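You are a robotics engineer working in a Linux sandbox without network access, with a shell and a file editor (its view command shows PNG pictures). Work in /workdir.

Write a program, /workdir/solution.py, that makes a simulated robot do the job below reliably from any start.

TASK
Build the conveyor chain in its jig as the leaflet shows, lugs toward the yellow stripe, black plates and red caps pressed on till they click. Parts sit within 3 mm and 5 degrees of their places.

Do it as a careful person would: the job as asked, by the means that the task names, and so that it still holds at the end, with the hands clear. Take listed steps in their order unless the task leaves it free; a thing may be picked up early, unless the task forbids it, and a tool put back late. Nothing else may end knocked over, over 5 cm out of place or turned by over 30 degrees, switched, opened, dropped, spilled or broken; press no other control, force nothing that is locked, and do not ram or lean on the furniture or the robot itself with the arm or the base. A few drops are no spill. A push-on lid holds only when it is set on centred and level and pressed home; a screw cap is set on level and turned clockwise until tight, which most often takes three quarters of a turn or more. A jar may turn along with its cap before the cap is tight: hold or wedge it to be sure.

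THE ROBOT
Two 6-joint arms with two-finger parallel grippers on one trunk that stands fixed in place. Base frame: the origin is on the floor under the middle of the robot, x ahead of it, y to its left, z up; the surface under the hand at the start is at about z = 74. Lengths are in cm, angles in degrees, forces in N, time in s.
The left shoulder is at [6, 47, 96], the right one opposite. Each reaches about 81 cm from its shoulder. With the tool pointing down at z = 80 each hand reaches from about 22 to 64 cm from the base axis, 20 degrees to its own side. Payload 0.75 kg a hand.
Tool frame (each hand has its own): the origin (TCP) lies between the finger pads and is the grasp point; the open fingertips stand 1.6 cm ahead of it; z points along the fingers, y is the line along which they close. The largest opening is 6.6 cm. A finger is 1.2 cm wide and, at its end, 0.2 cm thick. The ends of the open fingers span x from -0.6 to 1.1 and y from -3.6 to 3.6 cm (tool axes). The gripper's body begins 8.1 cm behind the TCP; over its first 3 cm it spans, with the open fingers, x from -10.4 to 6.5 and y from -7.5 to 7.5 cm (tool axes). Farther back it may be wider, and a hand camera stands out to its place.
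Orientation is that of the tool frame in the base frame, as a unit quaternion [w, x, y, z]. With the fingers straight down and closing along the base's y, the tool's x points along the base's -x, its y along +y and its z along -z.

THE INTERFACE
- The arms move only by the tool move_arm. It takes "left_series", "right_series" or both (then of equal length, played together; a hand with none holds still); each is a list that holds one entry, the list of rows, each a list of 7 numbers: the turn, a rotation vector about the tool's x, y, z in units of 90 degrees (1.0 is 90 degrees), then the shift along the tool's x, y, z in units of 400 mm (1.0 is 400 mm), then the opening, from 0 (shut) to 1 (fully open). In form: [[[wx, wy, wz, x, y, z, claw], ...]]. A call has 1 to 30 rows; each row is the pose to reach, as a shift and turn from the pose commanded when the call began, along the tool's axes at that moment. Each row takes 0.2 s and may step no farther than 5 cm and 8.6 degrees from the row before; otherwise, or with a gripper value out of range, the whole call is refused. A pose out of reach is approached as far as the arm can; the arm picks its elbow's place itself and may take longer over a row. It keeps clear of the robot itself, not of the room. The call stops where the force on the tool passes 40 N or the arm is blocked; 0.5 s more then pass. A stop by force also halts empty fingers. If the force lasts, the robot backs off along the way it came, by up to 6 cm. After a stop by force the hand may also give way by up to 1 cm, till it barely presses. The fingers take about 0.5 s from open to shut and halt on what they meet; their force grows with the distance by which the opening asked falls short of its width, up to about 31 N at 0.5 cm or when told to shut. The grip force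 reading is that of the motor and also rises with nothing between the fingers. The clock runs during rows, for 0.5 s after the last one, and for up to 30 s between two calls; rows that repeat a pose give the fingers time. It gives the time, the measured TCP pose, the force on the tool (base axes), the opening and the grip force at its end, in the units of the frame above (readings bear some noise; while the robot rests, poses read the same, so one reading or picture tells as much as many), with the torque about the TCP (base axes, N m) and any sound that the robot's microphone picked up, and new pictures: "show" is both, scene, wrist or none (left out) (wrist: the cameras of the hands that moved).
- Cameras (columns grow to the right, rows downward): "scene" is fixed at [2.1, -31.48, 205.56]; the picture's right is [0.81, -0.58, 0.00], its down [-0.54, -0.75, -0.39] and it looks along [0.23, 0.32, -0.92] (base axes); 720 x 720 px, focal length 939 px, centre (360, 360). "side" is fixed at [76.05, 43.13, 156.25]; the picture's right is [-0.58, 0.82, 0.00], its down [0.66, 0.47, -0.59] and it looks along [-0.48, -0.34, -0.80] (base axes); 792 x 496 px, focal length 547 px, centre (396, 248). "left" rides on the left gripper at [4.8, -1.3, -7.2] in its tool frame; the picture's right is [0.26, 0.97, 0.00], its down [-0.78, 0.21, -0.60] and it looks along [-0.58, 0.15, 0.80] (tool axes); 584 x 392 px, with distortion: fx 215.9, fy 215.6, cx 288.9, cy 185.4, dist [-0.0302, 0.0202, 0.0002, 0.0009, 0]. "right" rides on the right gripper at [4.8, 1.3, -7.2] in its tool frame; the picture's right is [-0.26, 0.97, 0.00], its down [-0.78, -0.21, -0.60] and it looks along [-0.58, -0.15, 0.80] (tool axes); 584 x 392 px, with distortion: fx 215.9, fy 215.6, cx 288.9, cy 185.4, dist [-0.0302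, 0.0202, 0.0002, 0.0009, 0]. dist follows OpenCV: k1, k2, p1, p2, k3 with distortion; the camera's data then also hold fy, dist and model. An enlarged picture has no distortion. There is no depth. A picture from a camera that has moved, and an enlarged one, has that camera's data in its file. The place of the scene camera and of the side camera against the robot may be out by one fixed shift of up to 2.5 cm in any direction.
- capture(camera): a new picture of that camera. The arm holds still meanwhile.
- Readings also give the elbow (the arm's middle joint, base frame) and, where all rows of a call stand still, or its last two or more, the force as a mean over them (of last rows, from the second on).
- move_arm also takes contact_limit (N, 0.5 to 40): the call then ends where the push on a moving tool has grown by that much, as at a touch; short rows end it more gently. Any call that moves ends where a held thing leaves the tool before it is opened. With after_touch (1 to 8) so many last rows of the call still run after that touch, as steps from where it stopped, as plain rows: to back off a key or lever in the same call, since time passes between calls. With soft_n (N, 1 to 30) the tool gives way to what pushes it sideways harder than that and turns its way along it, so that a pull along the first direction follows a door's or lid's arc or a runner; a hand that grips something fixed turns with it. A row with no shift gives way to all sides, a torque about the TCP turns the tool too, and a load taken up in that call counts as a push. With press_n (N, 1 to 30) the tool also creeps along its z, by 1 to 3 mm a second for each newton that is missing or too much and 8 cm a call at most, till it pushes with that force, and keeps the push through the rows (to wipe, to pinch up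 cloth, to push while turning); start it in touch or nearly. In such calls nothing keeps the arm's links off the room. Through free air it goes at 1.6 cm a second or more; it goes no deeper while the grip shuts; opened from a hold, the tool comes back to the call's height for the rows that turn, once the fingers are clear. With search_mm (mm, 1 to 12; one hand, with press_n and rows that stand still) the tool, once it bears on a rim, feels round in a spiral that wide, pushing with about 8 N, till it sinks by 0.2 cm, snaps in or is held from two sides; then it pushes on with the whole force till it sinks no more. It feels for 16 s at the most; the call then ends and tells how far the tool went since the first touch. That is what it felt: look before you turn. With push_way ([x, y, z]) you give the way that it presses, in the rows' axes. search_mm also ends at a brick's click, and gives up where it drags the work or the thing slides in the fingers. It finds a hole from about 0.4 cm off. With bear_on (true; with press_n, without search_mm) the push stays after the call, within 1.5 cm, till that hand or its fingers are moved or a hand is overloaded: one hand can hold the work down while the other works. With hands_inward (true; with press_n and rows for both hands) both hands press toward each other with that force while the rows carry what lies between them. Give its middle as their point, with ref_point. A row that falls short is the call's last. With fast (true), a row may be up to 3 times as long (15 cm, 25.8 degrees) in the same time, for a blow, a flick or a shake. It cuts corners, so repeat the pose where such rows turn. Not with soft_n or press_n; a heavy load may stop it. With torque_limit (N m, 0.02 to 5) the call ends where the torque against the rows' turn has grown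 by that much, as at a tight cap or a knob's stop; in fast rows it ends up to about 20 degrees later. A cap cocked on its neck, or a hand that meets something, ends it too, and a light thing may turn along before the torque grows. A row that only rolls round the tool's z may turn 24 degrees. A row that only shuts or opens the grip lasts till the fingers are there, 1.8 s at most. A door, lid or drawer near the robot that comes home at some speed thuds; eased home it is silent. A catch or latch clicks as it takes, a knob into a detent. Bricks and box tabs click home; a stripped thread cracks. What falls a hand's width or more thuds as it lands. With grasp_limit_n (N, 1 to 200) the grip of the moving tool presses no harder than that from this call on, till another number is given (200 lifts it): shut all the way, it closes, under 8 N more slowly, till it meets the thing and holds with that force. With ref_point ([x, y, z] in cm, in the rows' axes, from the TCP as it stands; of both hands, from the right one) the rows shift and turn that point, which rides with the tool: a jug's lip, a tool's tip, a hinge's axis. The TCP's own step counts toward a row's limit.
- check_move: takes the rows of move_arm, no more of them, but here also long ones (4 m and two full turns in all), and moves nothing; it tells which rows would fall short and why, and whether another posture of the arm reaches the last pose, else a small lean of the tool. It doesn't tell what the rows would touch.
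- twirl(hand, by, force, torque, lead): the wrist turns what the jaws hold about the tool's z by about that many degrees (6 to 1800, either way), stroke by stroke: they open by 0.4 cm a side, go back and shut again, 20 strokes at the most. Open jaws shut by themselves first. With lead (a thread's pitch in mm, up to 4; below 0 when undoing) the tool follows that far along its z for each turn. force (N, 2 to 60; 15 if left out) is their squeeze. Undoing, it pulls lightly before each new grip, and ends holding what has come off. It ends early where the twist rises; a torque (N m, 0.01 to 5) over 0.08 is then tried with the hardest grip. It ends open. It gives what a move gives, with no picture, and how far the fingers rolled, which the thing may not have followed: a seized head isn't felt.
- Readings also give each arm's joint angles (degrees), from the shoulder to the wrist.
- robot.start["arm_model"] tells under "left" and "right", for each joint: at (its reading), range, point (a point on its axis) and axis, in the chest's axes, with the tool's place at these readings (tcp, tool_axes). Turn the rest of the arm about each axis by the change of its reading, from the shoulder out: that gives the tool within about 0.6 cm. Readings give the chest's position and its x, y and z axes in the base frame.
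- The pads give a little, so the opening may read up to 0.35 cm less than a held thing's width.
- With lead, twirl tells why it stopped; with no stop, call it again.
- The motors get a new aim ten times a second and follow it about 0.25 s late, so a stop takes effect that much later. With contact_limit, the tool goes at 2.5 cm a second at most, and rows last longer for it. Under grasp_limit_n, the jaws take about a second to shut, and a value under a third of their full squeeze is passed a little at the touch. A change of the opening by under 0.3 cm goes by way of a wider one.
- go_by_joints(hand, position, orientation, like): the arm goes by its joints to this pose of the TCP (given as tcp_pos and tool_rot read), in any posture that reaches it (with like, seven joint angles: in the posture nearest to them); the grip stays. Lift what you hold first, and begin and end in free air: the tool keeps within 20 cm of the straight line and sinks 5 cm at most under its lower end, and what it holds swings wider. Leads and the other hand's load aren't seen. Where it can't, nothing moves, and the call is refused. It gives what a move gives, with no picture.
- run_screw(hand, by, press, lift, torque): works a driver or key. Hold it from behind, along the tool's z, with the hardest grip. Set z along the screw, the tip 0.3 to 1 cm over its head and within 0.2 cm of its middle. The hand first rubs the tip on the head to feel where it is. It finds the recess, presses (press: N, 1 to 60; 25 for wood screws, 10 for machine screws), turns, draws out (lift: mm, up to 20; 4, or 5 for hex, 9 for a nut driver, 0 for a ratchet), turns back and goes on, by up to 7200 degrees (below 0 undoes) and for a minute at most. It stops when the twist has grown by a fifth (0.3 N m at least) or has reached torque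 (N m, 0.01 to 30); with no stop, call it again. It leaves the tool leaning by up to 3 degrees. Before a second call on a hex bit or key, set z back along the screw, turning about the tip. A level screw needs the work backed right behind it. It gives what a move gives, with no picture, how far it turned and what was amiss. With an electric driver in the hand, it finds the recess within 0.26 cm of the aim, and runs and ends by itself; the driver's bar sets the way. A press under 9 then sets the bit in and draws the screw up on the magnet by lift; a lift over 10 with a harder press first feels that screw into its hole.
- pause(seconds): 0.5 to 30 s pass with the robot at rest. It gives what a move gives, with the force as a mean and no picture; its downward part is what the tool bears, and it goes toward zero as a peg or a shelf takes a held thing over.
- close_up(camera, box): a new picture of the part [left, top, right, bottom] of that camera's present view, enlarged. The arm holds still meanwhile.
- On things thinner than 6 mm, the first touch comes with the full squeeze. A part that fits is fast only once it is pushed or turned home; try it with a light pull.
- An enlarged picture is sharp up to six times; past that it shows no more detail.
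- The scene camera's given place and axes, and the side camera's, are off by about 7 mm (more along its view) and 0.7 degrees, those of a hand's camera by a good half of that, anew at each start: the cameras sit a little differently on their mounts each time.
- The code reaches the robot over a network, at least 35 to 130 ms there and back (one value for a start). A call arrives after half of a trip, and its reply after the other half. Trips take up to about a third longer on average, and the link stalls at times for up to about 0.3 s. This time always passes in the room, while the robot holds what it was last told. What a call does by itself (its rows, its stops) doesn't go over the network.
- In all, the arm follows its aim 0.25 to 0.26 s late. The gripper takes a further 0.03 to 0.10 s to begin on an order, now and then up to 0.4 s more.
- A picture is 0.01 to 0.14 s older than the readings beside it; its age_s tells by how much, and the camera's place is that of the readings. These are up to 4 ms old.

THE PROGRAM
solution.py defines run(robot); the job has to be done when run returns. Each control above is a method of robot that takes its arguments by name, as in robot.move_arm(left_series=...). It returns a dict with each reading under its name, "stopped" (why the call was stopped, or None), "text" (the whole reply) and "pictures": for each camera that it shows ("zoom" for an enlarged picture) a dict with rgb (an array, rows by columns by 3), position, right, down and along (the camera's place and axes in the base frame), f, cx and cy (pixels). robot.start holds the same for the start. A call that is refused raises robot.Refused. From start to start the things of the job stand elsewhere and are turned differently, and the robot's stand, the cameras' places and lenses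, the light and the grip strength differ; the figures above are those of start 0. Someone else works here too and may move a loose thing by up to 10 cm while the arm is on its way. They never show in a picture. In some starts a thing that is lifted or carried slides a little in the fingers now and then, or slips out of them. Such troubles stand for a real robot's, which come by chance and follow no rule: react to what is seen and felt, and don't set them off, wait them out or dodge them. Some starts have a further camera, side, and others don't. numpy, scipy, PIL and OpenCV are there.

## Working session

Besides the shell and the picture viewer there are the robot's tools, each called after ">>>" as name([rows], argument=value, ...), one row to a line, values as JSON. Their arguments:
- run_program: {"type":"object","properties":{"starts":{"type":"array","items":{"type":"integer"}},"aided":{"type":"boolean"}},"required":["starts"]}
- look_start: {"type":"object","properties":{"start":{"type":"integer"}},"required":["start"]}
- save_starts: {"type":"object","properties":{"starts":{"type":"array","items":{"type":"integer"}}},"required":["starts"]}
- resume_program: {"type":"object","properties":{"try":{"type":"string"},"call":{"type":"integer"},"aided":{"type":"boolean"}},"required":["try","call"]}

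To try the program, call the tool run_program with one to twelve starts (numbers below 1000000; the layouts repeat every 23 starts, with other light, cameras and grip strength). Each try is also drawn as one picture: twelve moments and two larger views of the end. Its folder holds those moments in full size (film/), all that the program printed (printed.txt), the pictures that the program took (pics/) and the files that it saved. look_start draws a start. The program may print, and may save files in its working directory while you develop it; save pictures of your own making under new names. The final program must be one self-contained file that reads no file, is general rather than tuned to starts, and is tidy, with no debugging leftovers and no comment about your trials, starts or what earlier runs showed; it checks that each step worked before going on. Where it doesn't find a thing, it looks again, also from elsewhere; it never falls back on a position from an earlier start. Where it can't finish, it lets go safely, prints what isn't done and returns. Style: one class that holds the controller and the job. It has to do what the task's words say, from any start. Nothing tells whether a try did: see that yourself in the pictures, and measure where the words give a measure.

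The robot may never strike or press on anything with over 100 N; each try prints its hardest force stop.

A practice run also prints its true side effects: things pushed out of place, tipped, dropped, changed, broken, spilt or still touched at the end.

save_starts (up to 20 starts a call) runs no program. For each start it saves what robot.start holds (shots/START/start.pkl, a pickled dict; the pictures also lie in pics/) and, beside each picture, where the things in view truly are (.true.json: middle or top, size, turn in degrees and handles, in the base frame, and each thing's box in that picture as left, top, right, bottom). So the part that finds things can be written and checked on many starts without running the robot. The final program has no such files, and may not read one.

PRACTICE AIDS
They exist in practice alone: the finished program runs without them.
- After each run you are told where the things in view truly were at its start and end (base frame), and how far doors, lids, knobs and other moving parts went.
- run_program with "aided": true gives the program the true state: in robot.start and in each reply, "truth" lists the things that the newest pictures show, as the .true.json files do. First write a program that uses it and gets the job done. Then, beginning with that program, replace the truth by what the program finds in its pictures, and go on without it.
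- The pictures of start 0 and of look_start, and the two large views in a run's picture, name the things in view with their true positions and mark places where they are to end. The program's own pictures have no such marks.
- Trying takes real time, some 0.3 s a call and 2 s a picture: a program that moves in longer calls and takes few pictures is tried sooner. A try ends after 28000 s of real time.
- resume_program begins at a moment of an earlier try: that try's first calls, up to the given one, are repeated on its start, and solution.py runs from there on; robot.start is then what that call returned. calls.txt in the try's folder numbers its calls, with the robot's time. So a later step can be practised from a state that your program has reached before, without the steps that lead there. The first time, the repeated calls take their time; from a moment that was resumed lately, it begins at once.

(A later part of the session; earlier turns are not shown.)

>>> run_program(starts=[11,13,16], aided=true)

```text
start 11: the program ran to its end; ended at 1503 s after 990 calls; force stops 2, the hardest at 50 N; side effects: none; picture: runs/021_start11/film.png
truly, at the start (base frame, cm): pin link middle [53.4, 23.5, 76.1], turned 34.0 degrees; lug plate middle [51.7, -24.3, 76.4], turned -97.0 degrees; pin link middle [36.0, -18.2, 76.1], turned -37.0 degrees; lug plate middle [64.2, -25.9, 75.4], turned -27.0 degrees; bush link middle [31.6, 47.3, 75.2], turned -101.0 degrees; bush link middle [31.5, 23.3, 75.2], turned -104.0 degrees; bush link middle [24.1, 39.3, 75.2], turned -82.0 degrees; white chain roller middle [32.2, -25.9, 74.8], turned -145.0 degrees; white chain roller middle [51.2, -15.1, 74.8], turned -121.0 degrees; white chain roller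 middle [25.8, 2.6, 74.8], turned 166.0 degrees; white chain roller middle [31.8, -4.0, 74.8], turned 89.0 degrees; white chain roller middle [32.8, -33.4, 74.8], turned 12.0 degrees; white chain roller middle [27.2, 8.5, 74.8], turned -127.0 degrees; red pin cap middle [51.4, 1.4, 74.6], turned 24.0 degrees; red pin cap middle [56.8, -7.0, 74.6], turned 62.0 degrees; red pin cap middle [46.4, -38.5, 74.6], turned 0.0 degrees
truly, at the end (base frame, cm): pin link middle [49.8, 6.7, 74.8], turned 90.0 degrees; lug plate middle [51.7, -24.3, 76.4], turned -97.0 degrees; pin link middle [42.2, -0.4, 77.7], turned 90.0 degrees; lug plate middle [64.2, -25.9, 75.4], turned -27.0 degrees; bush link middle [53.7, 19.9, 75.2], turned 92.0 degrees; bush link middle [31.5, 23.3, 75.2], turned -104.0 degrees; bush link middle [42.3, 4.6, 77.2], turned 89.0 degrees; white chain roller middle [32.2, -25.9, 74.8], turned -145.0 degrees; white chain roller middle [51.2, -15.1, 74.8], turned -121.0 degrees; white chain roller middle [25.8, 2.6, 74.8], turned 166.0 degrees; white chain roller middle [31.8, -4.0, 74.8], turned 89.0 degrees; white chain roller middle [32.8, -33.4, 74.8], turned 12.0 degrees; white chain roller middle [27.2, 8.5, 74.8], turned -127.0 degrees; red pin cap middle [51.4, 1.4, 74.6], turned 24.0 degrees; red pin cap middle [56.8, -7.0, 74.6], turned 62.0 degrees; red pin cap middle [46.4, -38.5, 74.6], turned 0.0 degrees
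built 3 calls 990 sim 1503 real 2082 cpu 83

start 13: the program ran to its end; ended at 864 s after 647 calls; force stops 0; side effects: none; picture: runs/021_start13/film.png
truly, at the start (base frame, cm): pin link middle [59.9, 21.5, 76.1], turned -172.0 degrees; lug plate middle [48.1, -25.1, 76.4], turned -84.0 degrees; pin link middle [35.3, -15.3, 76.1], turned 103.0 degrees; lug plate middle [55.6, -24.4, 76.4], turned -87.0 degrees; bush link middle [36.4, 40.4, 75.2], turned -97.0 degrees; bush link middle [41.8, 22.4, 75.2], turned -130.0 degrees; bush link middle [31.5, 33.9, 75.2], turned -82.0 degrees; white chain roller middle [28.0, -6.1, 74.8], turned 149.0 degrees; white chain roller middle [58.2, -6.1, 74.8], turned -126.0 degrees; white chain roller middle [35.6, 2.2, 74.8], turned 107.0 degrees; white chain roller middle [64.0, -10.9, 74.8], turned 167.0 degrees; white chain roller middle [32.1, 11.1, 74.8], turned -104.0 degrees; white chain roller middle [53.9, 11.6, 74.8], turned 108.0 degrees; red pin cap middle [33.1, -24.9, 74.6], turned 89.0 degrees; red pin cap middle [53.6, -11.8, 74.6], turned -79.0 degrees; red pin cap middle [55.5, 5.5, 74.6], turned -98.0 degrees
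truly, at the end (base frame, cm): pin link middle [47.2, 9.7, 77.7], turned -90.0 degrees; lug plate middle [48.1, -25.1, 76.4], turned -84.0 degrees; pin link middle [47.2, -0.4, 77.7], turned -90.0 degrees; lug plate middle [55.6, -24.4, 76.4], turned -87.0 degrees; bush link middle [47.2, 4.7, 77.2], turned 90.0 degrees; bush link middle [41.8, 22.4, 75.2], turned -130.0 degrees; bush link middle [31.5, 33.9, 75.2], turned -82.0 degrees; white chain roller middle [28.0, -6.1, 74.8], turned 149.0 degrees; white chain roller middle [58.2, -6.1, 74.8], turned -126.0 degrees; white chain roller middle [35.6, 2.2, 74.8], turned 107.0 degrees; white chain roller middle [64.0, -10.9, 74.8], turned 167.0 degrees; white chain roller middle [32.1, 11.1, 74.8], turned -104.0 degrees; white chain roller middle [53.9, 11.6, 74.8], turned 108.0 degrees; red pin cap middle [33.1, -24.9, 74.6], turned 89.0 degrees; red pin cap middle [53.6, -11.8, 74.6], turned -79.0 degrees; red pin cap middle [55.5, 5.5, 74.6], turned -98.0 degrees
built 3 calls 647 sim 864 real 1280 cpu 48

start 16: the program ran to its end; ended at 934 s after 678 calls; force stops 0; side effects: none; picture: runs/021_start16/film.png
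truly, at the start (base frame, cm): pin link middle [27.7, 5.6, 76.1], turned -32.0 degrees; lug plate middle [43.6, -18.5, 75.4], turned -5.0 degrees; pin link middle [50.8, 20.6, 76.1], turned 84.0 degrees; lug plate middle [54.7, -16.0, 76.4], turned -83.0 degrees; bush link middle [32.3, 52.1, 75.2], turned -82.0 degrees; bush link middle [24.9, 24.1, 75.2], turned -117.0 degrees; bush link middle [30.8, 36.4, 75.2], turned -88.0 degrees; white chain roller middle [34.7, 15.4, 74.8], turned 141.0 degrees; white chain roller middle [35.8, -17.7, 74.8], turned -29.0 degrees; white chain roller middle [48.6, 4.6, 74.8], turned -91.0 degrees; white chain roller middle [31.9, 27.4, 74.8], turned 140.0 degrees; white chain roller middle [43.9, -31.1, 74.8], turned 70.0 degrees; white chain roller middle [33.9, -32.7, 74.8], turned 0.0 degrees; red pin cap middle [30.9, -7.3, 74.6], turned 140.0 degrees; red pin cap middle [30.7, -1.3, 74.6], turned -96.0 degrees; red pin cap middle [48.6, 13.4, 74.6], turned -10.0 degrees
truly, at the end (base frame, cm): pin link middle [42.2, 4.6, 77.7], turned 90.0 degrees; lug plate middle [43.6, -18.5, 75.4], turned -5.0 degrees; pin link middle [42.2, 14.7, 77.7], turned -90.0 degrees; lug plate middle [54.7, -16.0, 76.4], turned -83.0 degrees; bush link middle [30.1, 6.7, 75.2], turned 88.0 degrees; bush link middle [24.9, 24.1, 75.2], turned -117.0 degrees; bush link middle [42.2, 9.7, 77.2], turned 90.0 degrees; white chain roller middle [34.7, 15.4, 74.8], turned 141.0 degrees; white chain roller middle [35.8, -17.7, 74.8], turned -29.0 degrees; white chain roller middle [48.6, 4.6, 74.8], turned -91.0 degrees; white chain roller middle [31.9, 27.4, 74.8], turned 140.0 degrees; white chain roller middle [43.9, -31.1, 74.8], turned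 70.0 degrees; white chain roller middle [33.9, -32.7, 74.8], turned 0.0 degrees; red pin cap middle [30.9, -7.3, 74.6], turned 140.0 degrees; red pin cap middle [30.7, -1.3, 74.6], turned -96.0 degrees; red pin cap middle [48.6, 13.4, 74.6], turned -10.0 degrees
built 3 calls 678 sim 934 real 1382 cpu 51
```

```bash
cd /workdir; ./sm 021; for s in 11 13 16; do echo $s; for k in 0 1 2; do grep "EXP $k" runs/021_start$s/log.txt | sed -E 's/.*EXP . (.) \[(.*)\] <(\S+) (\S+) (\S+) .*/\1:\2(\4,\5)/; s/, /,/' | paste -sd' '; done; done
```

```text
start11: [2363242] | P1 l98 ok | P3 r129 ok | B2 l159 e5 seat0.45 seat0.24 l848 !856:force on tool passed its limit at ! l858 l862 !872:force on tool passed its limit at ! l874 e13 !948:B did not go on! l956 ok
start13: [2363242] | P1 l101 ok | P3 r129 ok | B2 l157 ok
start16: [2363242] | P1 l102 ok | P3 l138 ok | B2 l179 !267:B was not made out in fingers! !274:stopped: out of reach! !281:stopped: out of reach! !288:stopped: out of reach! !295:stopped: out of reach! l304 ok
11
0:-0.05,0.8(-1.8,3.1) 1:-0.1,-0.15(-2.7,2.3) 2:0.09,0.63(-0.1,0.3) 3:-0.03,-0.06(-2.0,0.9) 4:-0.04,-0.15(-1.7,0.2) 0:-0.08,-0.18(-0.5,0.2) 1:-0.06,-0.11(-0.6,-0.0) 2:0.29(-0.1,0.0) 3:0.01,0.82(-0.4,0.1) 4:-0.04,-0.05(-4.3,-1.9) 0:-0.57,-0.63(0.2,0.1) 1:0.61(-0.0,-0.0) 2:0.01,0.85(-0.5,0.8) 3:0.54(-0.0,0.0) 4:-0.05,-0.09(-5.9,-1.4)
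0:0.56(-0.8,0.6) 1:-0.12,1.04(0.8,0.7) 2:0.52(-0.1,0.1) 3:-0.04,0.96(0.0,0.2) 4:-0.09,0.9(-0.3,-0.1) 0:0.68(-0.4,0.2) 1:0.53(-0.0,-0.1) 2:0.47(-0.1,-0.1) 3:-0.07,0.89(-0.1,-0.1) 4:-0.44,-0.4(8.4,1.2) 0:0.07,1.08(-0.5,0.6) 1:0.13,0.89(-1.0,0.8) 2:0.39(-0.0,-0.0) 3:-0.08,0.76(-3.7,-0.3) 4:-0.05,1.07(-0.9,0.7)
0:-0.11,-0.11(-3.4,2.6) 1:0.6(-0.4,0.6) 2:0.46(-0.1,0.2) 3:-0.09,0.81(-0.3,0.0) 4:-0.06,-0.07(-0.3,0.2) 0:-0.07,0.86(-0.5,-0.1) 1:0.46(-0.0,-0.1) 2:0.57(-0.2,-0.0) 3:-0.07,0.9(-0.2,-0.2) 4:-0.42,-0.39(11.5,0.6) 0:-0.09,1.04(-4.7,-1.7) 1:0.58(-0.1,0.1) 2:0.79(-0.2,0.1) 3:-0.06,-0.06(-3.8,-1.3) 4:-0.07,-0.03(-4.0,0.8)
13
0:-0.1,-0.08(-4.9,0.5) 1:0.1,0.73(-0.4,0.2) 2:0.47(-0.1,-0.1) 3:-0.1,-0.07(-4.9,1.3) 4:-0.07,-0.12(-1.9,1.2) 0:-0.4,-0.18(-4.1,2.5) 1:0.16,0.73(-0.3,0.3) 2:0.32(0.1,0.0) 3:0.5(0.0,0.0) 4:-0.02,-0.08(-0.3,0.1) 0:0.18,0.74(-0.1,0.1) 1:0.49(-0.0,0.1) 2:0.12,0.69(-0.0,0.0) 3:0.62(-0.1,0.0) 4:0.15,0.85(-1.7,1.5)
0:-0.07,0.9(1.4,-0.8) 1:0.46(-0.4,0.2) 2:0.61(-0.3,-0.0) 3:0.72(-0.1,0.2) 4:0.8(-0.0,1.7) 0:-0.04,0.96(-0.2,0.1) 1:0.66(0.1,-0.1) 2:0.5(0.1,-0.0) 3:0.56(-0.0,-0.0) 4:-0.07,1.04(1.0,-0.6) 0:-0.0,1.07(0.0,-0.3) 1:-0.43,0.85(-0.6,0.1) 2:0.42(0.1,0.1) 3:0.67(-0.2,0.2) 4:-0.06,0.86(0.8,0.0)
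0:0.07,1.03(1.0,-0.4) 1:0.54(-0.2,0.0) 2:0.52(-0.4,0.9) 3:0.58(-0.3,0.8) 4:-0.06,0.9(-0.0,2.0) 0:0.69(0.0,-0.0) 1:0.71(0.0,-0.2) 2:0.62(-0.2,-0.5) 3:0.68(0.0,-0.0) 4:0.54(-0.0,-0.2) 0:0.02,0.9(-2.9,-0.4) 1:0.65(0.1,0.0) 2:0.57(0.0,-0.1) 3:0.6(0.3,0.2) 4:0.74(0.0,0.0)
16
0:0.43(-5.9,1.3) 1:0.45(-0.1,0.5) 3:-0.11,0.75(1.0,-0.4) 4:-0.05,-0.1(0.4,-6.5) 0:0.45(-0.1,0.1) 1:0.5(-0.2,0.0) 2:0.37(0.0,0.0) 3:-0.08,0.63(-0.8,-0.6) 4:-0.09,0.72(-0.4,-0.1) 0:0.59(-0.0,0.0) 1:0.14,0.82(-0.1,-0.0) 2:-0.06,0.54(1.2,-0.1) 3:-0.06,0.73(0.0,-0.5) 4:-0.42,-0.1(-1.8,0.1)
0:0.63(-0.1,0.1) 1:0.5(-0.0,-0.0) 2:0.48(-0.1,-0.0) 3:-0.09,0.71(5.2,-3.0) 4:0.65(0.0,0.2) 0:0.62(-0.0,0.0) 1:0.58(-0.1,-0.1) 2:0.4(-0.1,-0.0) 3:0.53(-0.1,-0.0) 4:0.53(-0.0,-0.0) 0:-0.08,0.83(-0.0,-0.1) 1:0.55(-0.0,-0.0) 2:0.36(0.1,0.1) 3:0.54(-0.1,-0.0) 4:-0.08,0.83(0.7,-0.4)
0:0.58(-0.1,0.2) 1:0.51(-0.0,0.0) 2:-0.08,0.66(0.8,-0.8) 3:-0.05,0.61(0.4,-3.2) 4:-0.05,0.61(1.0,0.6) 0:0.51(0.1,0.3) 1:0.46(-0.1,0.1) 2:0.41(-0.0,0.0) 3:-0.08,-0.1(0.1,-0.2) 4:0.5(-0.0,0.0) 0:0.5(-0.1,0.0) 1:0.55(-0.1,-0.1) 2:0.49(-0.0,-0.1) 3:-0.1,0.76(-0.2,-0.2) 4:0.6(-0.0,-0.1)
```

```bash
cd /workdir && ./mk && wc -l src/*.py && ls runs | tail -30
```

```text
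   22 src/00_head.py
   66 src/10_geom.py
  112 src/20_shape.py
  127 src/30_parts.py
  165 src/40_fit.py
   46 src/45_search.py
  120 src/50_arm.py
   82 src/55_kinds.py
  240 src/60_class.py
   84 src/65_scan.py
   61 src/70_plan.py
  177 src/75_handle.py
  108 src/80_job.py
 1410 total
012_start0
013_start0
014_start3
015_start0
016_start0
017_start1
018_start1
018_start2
018_start3
018_start4
018_start5
018_start6
018_start7
018_start8
019_start10
020_start10
020_start11
020_start12
020_start13
020_start14
020_start15
020_start16
020_start17
020_start18
020_start19
020_start24
020_start9
021_start11
021_start13
021_start16
```

```bash
cd /workdir && cat src/00_head.py src/10_geom.py src/20_shape.py src/30_parts.py
```

```text
"""Builds the conveyor chain in its jig. Lengths are in cm."""
from contextlib import suppress
from itertools import product
from types import SimpleNamespace

import cv2
import numpy as np
from numpy.linalg import inv, norm
from scipy.spatial import ConvexHull
from scipy.spatial.transform import Rotation

TABLE = 74.0
WORK_AREA = np.array([[17.0, -50.0], [80.0, 62.0]])
PITCH = 5.08
SHEET = 0.4
JIG_HEIGHT = 2.0
FULL_OPENING = 6.6
EMPTY = 0.15
FINGERTIP = 1.6
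EDGE_NOISE = 1.5


# ---------------------------------------------------------------- poses

UP = np.array([0.0, 0.0, 1.0])


def unit(v):
    return v / (norm(v, axis=-1, keepdims=True) + 1e-12)


def turn(vector):
    """Rotation matrix of a rotation vector in radians."""
    return cv2.Rodrigues(np.array(vector, float))[0]


def turn_of(matrix):
    return Rotation.from_matrix(matrix).as_rotvec()


def pose(position=(0, 0, 0), axes=None, yaw=0.0):
    """A 4 x 4 pose, turned by yaw degrees about the vertical."""
    out = np.eye(4)
    out[:3, :3] = turn(UP * np.radians(yaw)) @ (np.eye(3) if axes is None else axes)
    out[:3, 3] = position
    return out


def carry(frame, points):
    return np.asarray(points, float) @ frame[:3, :3].T + frame[:3, 3]


def shifted(frame, by):
    return pose(by) @ frame


def nudged(frame, step, pivot):
    """The frame turned by step[:3] about the pivot, then shifted by step[3:]."""
    axes = turn(step[:3])
    return pose(pivot - axes @ pivot + step[3:], axes) @ frame


def gap(goal, frame):
    """The turn and the shift that take the frame to the goal."""
    return np.r_[turn_of(goal[:3, :3] @ frame[:3, :3].T), goal[:3, 3] - frame[:3, 3]]


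def yaw_of(frame):
    return np.degrees(np.arctan2(frame[1, 0], frame[0, 0]))


def tilt_of(frame):
    return np.degrees(np.arccos(np.clip(frame[2, 2], -1, 1)))


def wrap(degrees, period=360.0):
    return (degrees + period / 2) % period - period / 2


def spread(degrees, cm):
    """The covariance of a pose whose three turns and three shifts have these deviations."""
    return np.diag(np.r_[np.radians(degrees) * np.ones(3), cm * np.ones(3)] ** 2)


def least_at(costs):
    return np.unravel_index(costs.argmin(), costs.shape)


# ---------------------------------------------------------------- edge models

# What an edge looks like: how log(r, g, b) changes on leaving the face that it bounds.
NONE, ANY, DARK, LIGHT, RED, BLUE, YELLOW, STEEL = range(8)
CUES = unit(np.array([[0, 0, 0], [0, 0, 0], [0.3, 1, 0.7], [-1, -0.4, -0.6], [-1, 0.7, 0.3],
                      [0.2, 0.8, -1], [-1, -0.2, 1], [-0.1, 0.8, -1]]))


def new_shape():
    """Edge samples, upright rods whose outline depends on the view, and convex solids that hide things."""
    return SimpleNamespace(edges=np.zeros((0, 15)), rods=np.zeros((0, 5)), solids=[])


def add_edge(shape, points, tangent, face, other, cues, lift=0.0):
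    """Samples of an edge that has `face` on its left. The cues are for it as an outline and as a crease."""
    rows = np.zeros((len(points), 15))
    rows[:, 0:3], rows[:, 3:6], rows[:, 6:9], rows[:, 9:12] = points, tangent, face, other
    rows[:, 12:14], rows[:, 14] = cues, lift
    shape.edges = np.vstack([shape.edges, rows])


def add_line(shape, a, b, face, other, cues, step=0.2):
    a, b = np.array(a, float), np.array(b, float)
    count = int(norm(b - a) / step + 0.77)
    if count and max(cues):
        add_edge(shape, a + np.outer((np.arange(count) + 0.5) / count, b - a), unit(b - a), face, other, cues)


def add_solid(shape, corners):
    planes = ConvexHull(corners).equations
    planes = planes[np.unique(planes.round(4) + 0.0, axis=0, return_index=True)[1]]
    shape.solids.append((planes, np.array(corners, float)))


def add_rim(shape, corners, z, cues, step=0.2, wall=1):
    """A level line or counter-clockwise polygon. wall: 1 for a top rim, -1 for a pocket's rim, 0 for paint."""
    corners = np.c_[corners, np.full(len(corners), z)][::-1 if wall < 0 else 1]
    for a, b in zip(corners, np.roll(corners, -1, 0) if len(corners) > 2 else corners[1:]):
        add_line(shape, a, b, UP, unit(np.cross(b - a, UP)) if wall else UP, cues, step)


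def add_prism(shape, corners, low, high, top=(NONE, NONE), foot=NONE, step=0.2):
    add_rim(shape, corners, high, top, step)
    base = np.c_[corners, np.full(len(corners), low)]
    for a, b in zip(base, np.roll(base, -1, 0)):
        add_line(shape, a, b, unit(np.cross(b - a, UP)), -UP, (foot, NONE), step)
    add_solid(shape, np.vstack([base, base + UP * (high - low)]))


def add_turned(shape, x, profile, step=0.15):
    """A turned piece. Its profile runs up the outside and in over the top: (radius, z, outline cue, crease cue)."""
    centre = np.array([x, 0.0, 0.0])
    top = max(point[1] for point in profile)
    path = np.array([(0.0, profile[0][1])] + [point[:2] for point in profile])
    normals = unit(np.diff(path, axis=0))[:, ::-1] * [1, -1]
    for (radius, z, *cues), below, above, after in zip(profile, normals, normals[1:], profile[1:]):
        if max(cues):
            out = circle(1.0, max(16, 4 * int(1.57 * radius / step + 0.77)))
            along = np.cross(UP, out)
            faces = [out * n[0] + UP * n[1] for n in (above, below)]
            if above[0] < -0.01:
                add_edge(shape, centre + out * radius + UP * z, -along, *faces[::-1], cues, top - z)
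            else:
                add_edge(shape, centre + out * radius + UP * z, along, *faces, cues)
        if above[0] > 0.99:
            heights = np.linspace(z + 0.1, after[1] - 0.1, int((after[1] - z) / step + 0.27))
            if cues[0] or after[2]:
                shape.rods = np.vstack([shape.rods] + [[x, 0, h, radius, after[2] or cues[0]] for h in heights])
            ring = centre + circle(radius, 12)
            add_solid(shape, np.vstack([ring + UP * z, ring + UP * after[1]]))


def add_shape(shape, part, frame, edges=True):
    """Adds another shape, which stands upright at the given pose."""
    if edges:
        rows, rods = part.edges.copy(), part.rods.copy()
        rows[:, :12] = (rows[:, :12].reshape(-1, 3) @ frame[:3, :3].T).reshape(-1, 12)
        rows[:, :3] += frame[:3, 3]
        rods[:, :3] = carry(frame, rods[:, :3])
        shape.edges, shape.rods = np.vstack([shape.edges, rows]), np.vstack([shape.rods, rods])
    shape.solids += solids_at(part, frame)


def solids_at(shape, frame):
    back = inv(frame)
    return [(planes @ back, carry(frame, corners)) for planes, corners in shape.solids]


def clearance(points, solids):
    """About how far each point is from the nearest solid or the room beneath one."""
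    least = np.full(np.shape(points)[:-1], np.inf)
    for planes, _ in solids:
        planes = planes[planes[:, 2] > -0.7]
        least = np.minimum(least, (points @ planes[:, :3].T + planes[:, 3]).max(-1))
    return least


def circle(radius, count):
    angles = np.arange(count) * 2 * np.pi / count
    return radius * np.c_[np.cos(angles), np.sin(angles), np.zeros(count)]


def oblong(x0, x1, y0, y1):
    return np.array([[x0, y0], [x1, y0], [x1, y1], [x0, y1]], float)


def link_outline(radius, x=0.0):
    angles = np.linspace(-np.pi / 2, np.pi / 2, 9)
    end = np.c_[PITCH / 2 + radius * np.cos(angles), radius * np.sin(angles)]
    return np.vstack([end, -end]) + [x, 0]


# ---------------------------------------------------------------- the things of the job

ENDS = (-PITCH / 2, PITCH / 2)
OUTLINE = link_outline(1.19)
TRAY_OUTLINE = oblong(-8.5, 8.5, -4.42, 4.42)
STRIPE = oblong(-15.52, 15.52, 2.1, 2.93)


def pin_link_shape():
    shape = new_shape()
    add_prism(shape, OUTLINE, 0, SHEET, (LIGHT, LIGHT))
    for x in ENDS:
        add_turned(shape, x, [(0.39, SHEET, NONE, NONE), (0.39, 4.01, ANY, ANY), (0.3, 4.1, NONE, NONE),
                              (0, 4.1, NONE, NONE)])
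    return shape


def bush_link_shape():
    shape = new_shape()
    add_prism(shape, OUTLINE, 0, SHEET, (DARK, NONE), DARK)
    for x in ENDS:
        add_turned(shape, x, [(0.745, SHEET, NONE, NONE), (0.745, 1.96, ANY, LIGHT), (0.63, 2.01, NONE, NONE),
                              (0.63, 2.34, LIGHT, LIGHT), (0.57, 2.4, NONE, NONE), (0.49, 2.4, NONE, NONE),
                              (0.44, 2.35, LIGHT, LIGHT), (0.44, 0, NONE, NONE)])
    return shape


def roller_shape():
    shape = new_shape()
    add_turned(shape, 0, [(1.43, 0.095, LIGHT, NONE), (1.43, 1.505, LIGHT, LIGHT), (1.335, 1.6, NONE, NONE),
                          (0.872, 1.6, NONE, NONE), (0.772, 1.49, LIGHT, LIGHT), (0.772, 0, NONE, NONE)])
    return shape


def black_plate_shape():
    shape = new_shape()
    add_prism(shape, OUTLINE, 0, SHEET, (DARK, NONE), DARK)
    for x in ENDS:
        add_rim(shape, circle(0.66, 24)[:, :2] + [x, 0], SHEET, (DARK, NONE), wall=-1)
    return shape


def lug_plate_shape():
    shape = new_shape()
    add_prism(shape, OUTLINE, 0, SHEET, (ANY, ANY))
    for x in ENDS:
        add_rim(shape, circle(0.428, 24)[:, :2] + [x, 0], SHEET, (ANY, ANY), wall=-1)
    add_prism(shape, oblong(-1.38, 1.38, 1.0, 2.18), 0, SHEET + 0.03)
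    add_prism(shape, oblong(-1.38, 1.38, 1.85, 2.18), 0, 1.98, (ANY, ANY))
    add_line(shape, (1.38, 1.25, SHEET), (1.38, 1.85, SHEET), UP, (1, 0, 0), (ANY, ANY))
    add_line(shape, (-1.38, 1.85, SHEET), (-1.38, 1.25, SHEET), UP, (-1, 0, 0), (ANY, ANY))
    return shape


def cap_shape():
    shape = new_shape()
    add_turned(shape, 0, [(0.75, 0, RED, NONE), (0.75, 1.01, RED, ANY), (0.6, 1.17, RED, NONE),
                          (0, 1.17, NONE, NONE)], 0.08)
    return shape


def jig_shape():
    """Its origin is the middle of its top, and the stripe lies toward +y."""
    shape = new_shape()
    add_prism(shape, oblong(-15.98, 15.98, -2.975, 2.975), -JIG_HEIGHT, 0, (BLUE, NONE), BLUE, 0.4)
    shape.edges = shape.edges[(shape.edges[:, 1] < 2) | (shape.edges[:, 2] < -0.5)]
    add_rim(shape, STRIPE, 0.02, (YELLOW, YELLOW), 0.3, wall=0)
    for side in (-1, 1):
        add_rim(shape, link_outline(1.23, side * PITCH), 0, (ANY, ANY), wall=-1)
        add_turned(shape, side * 2.5 * PITCH, [(0.385, 0, NONE, NONE), (0.385, 1.92, ANY, ANY),
                                               (0.3, 2.0, NONE, NONE), (0, 2.0, NONE, NONE)])
        add_prism(shape, side * oblong(15, 18.18, -1.17, 1.17), -JIG_HEIGHT, 0.45 - JIG_HEIGHT, (BLUE, NONE), BLUE, 0.3)
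    return shape


def tray_shape():
    shape = new_shape()
    add_prism(shape, TRAY_OUTLINE, 0, 0.4, (LIGHT, NONE), LIGHT, 0.3)
    for side in (-1, 1):
        add_prism(shape, side * oblong(-8, 8, 2.98, 3.58), 0.4, 1.4)
    return shape


def leaflet_shape():
    """Its origin is the middle of its bottom edge, and it leans back toward +x."""
    shape = new_shape()
    add_solid(shape, [(x, y, z) for x, z in ((0, -1), (0, 0), (15, 26), (20, -1)) for y in (-21.5, 21.5)])
    return shape


def block_solids(corners, low, high):
    shape = new_shape()
    add_prism(shape, corners, low, high)
    return shape.solids


def finger_point(width, side, across, outer, rise):
    """A point of a finger, `rise` above its tip; across runs from -1 to 1, outer from 0 (the pad) to 1."""
    return np.array([across * (0.501 + 0.277 * rise) - 0.081 * rise,
                     side * (width / 2 + 0.1 * rise + outer * (0.165 + 0.352 * rise)), FINGERTIP - rise])


def fingers_shape(width):
    shape = new_shape()
    ring = ((-1, 0), (1, 0), (1, 1), (-1, 1))
    for side in (-1, 1):
        tip, middle, root = (np.array([finger_point(width, side, *corner, rise) for corner in ring[::side]])
                             for rise in (0, 3.8, 7.1))
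        add_solid(shape, np.vstack([tip, root]))
        faces = unit(np.cross(middle - tip, np.roll(tip, -1, 0) - tip))
        for k in range(4):
            add_line(shape, tip[k], middle[k], faces[k], faces[k - 1], (DARK, NONE), 0.1)
            add_line(shape, tip[k - 1], tip[k], UP, faces[k - 1], (DARK, NONE), 0.06)
    return shape


def hand_points(opening, width):
    """Points on the hand as it shuts from an opening to a width, and the room that each of them needs."""
    points = [finger_point(apart, side, across, outer, rise) for rise in (0, 0.5, 1, 1.6, 2.4, 3.4, 4.6, 6, 8)
              for apart, outer in ((width + 0.1, 0), ((width + opening) / 2, 0.5), (opening, 1))
              for side in (-1, 1) for across in (-1, 0, 1)]
    points += [(x, y * side, z) for side in (-1, 0, 1)
               for x, y, z in ((6.5, 3, -7.2), (2.5, 7.5, -8.1), (-2.5, 7.5, -8.1), (-6.5, 3, -8.1), (-10.4, 3, -8.1))]
    points = np.array(points)
    return points, 0.3 + 0.15 * (FINGERTIP - points[:, 2])
```

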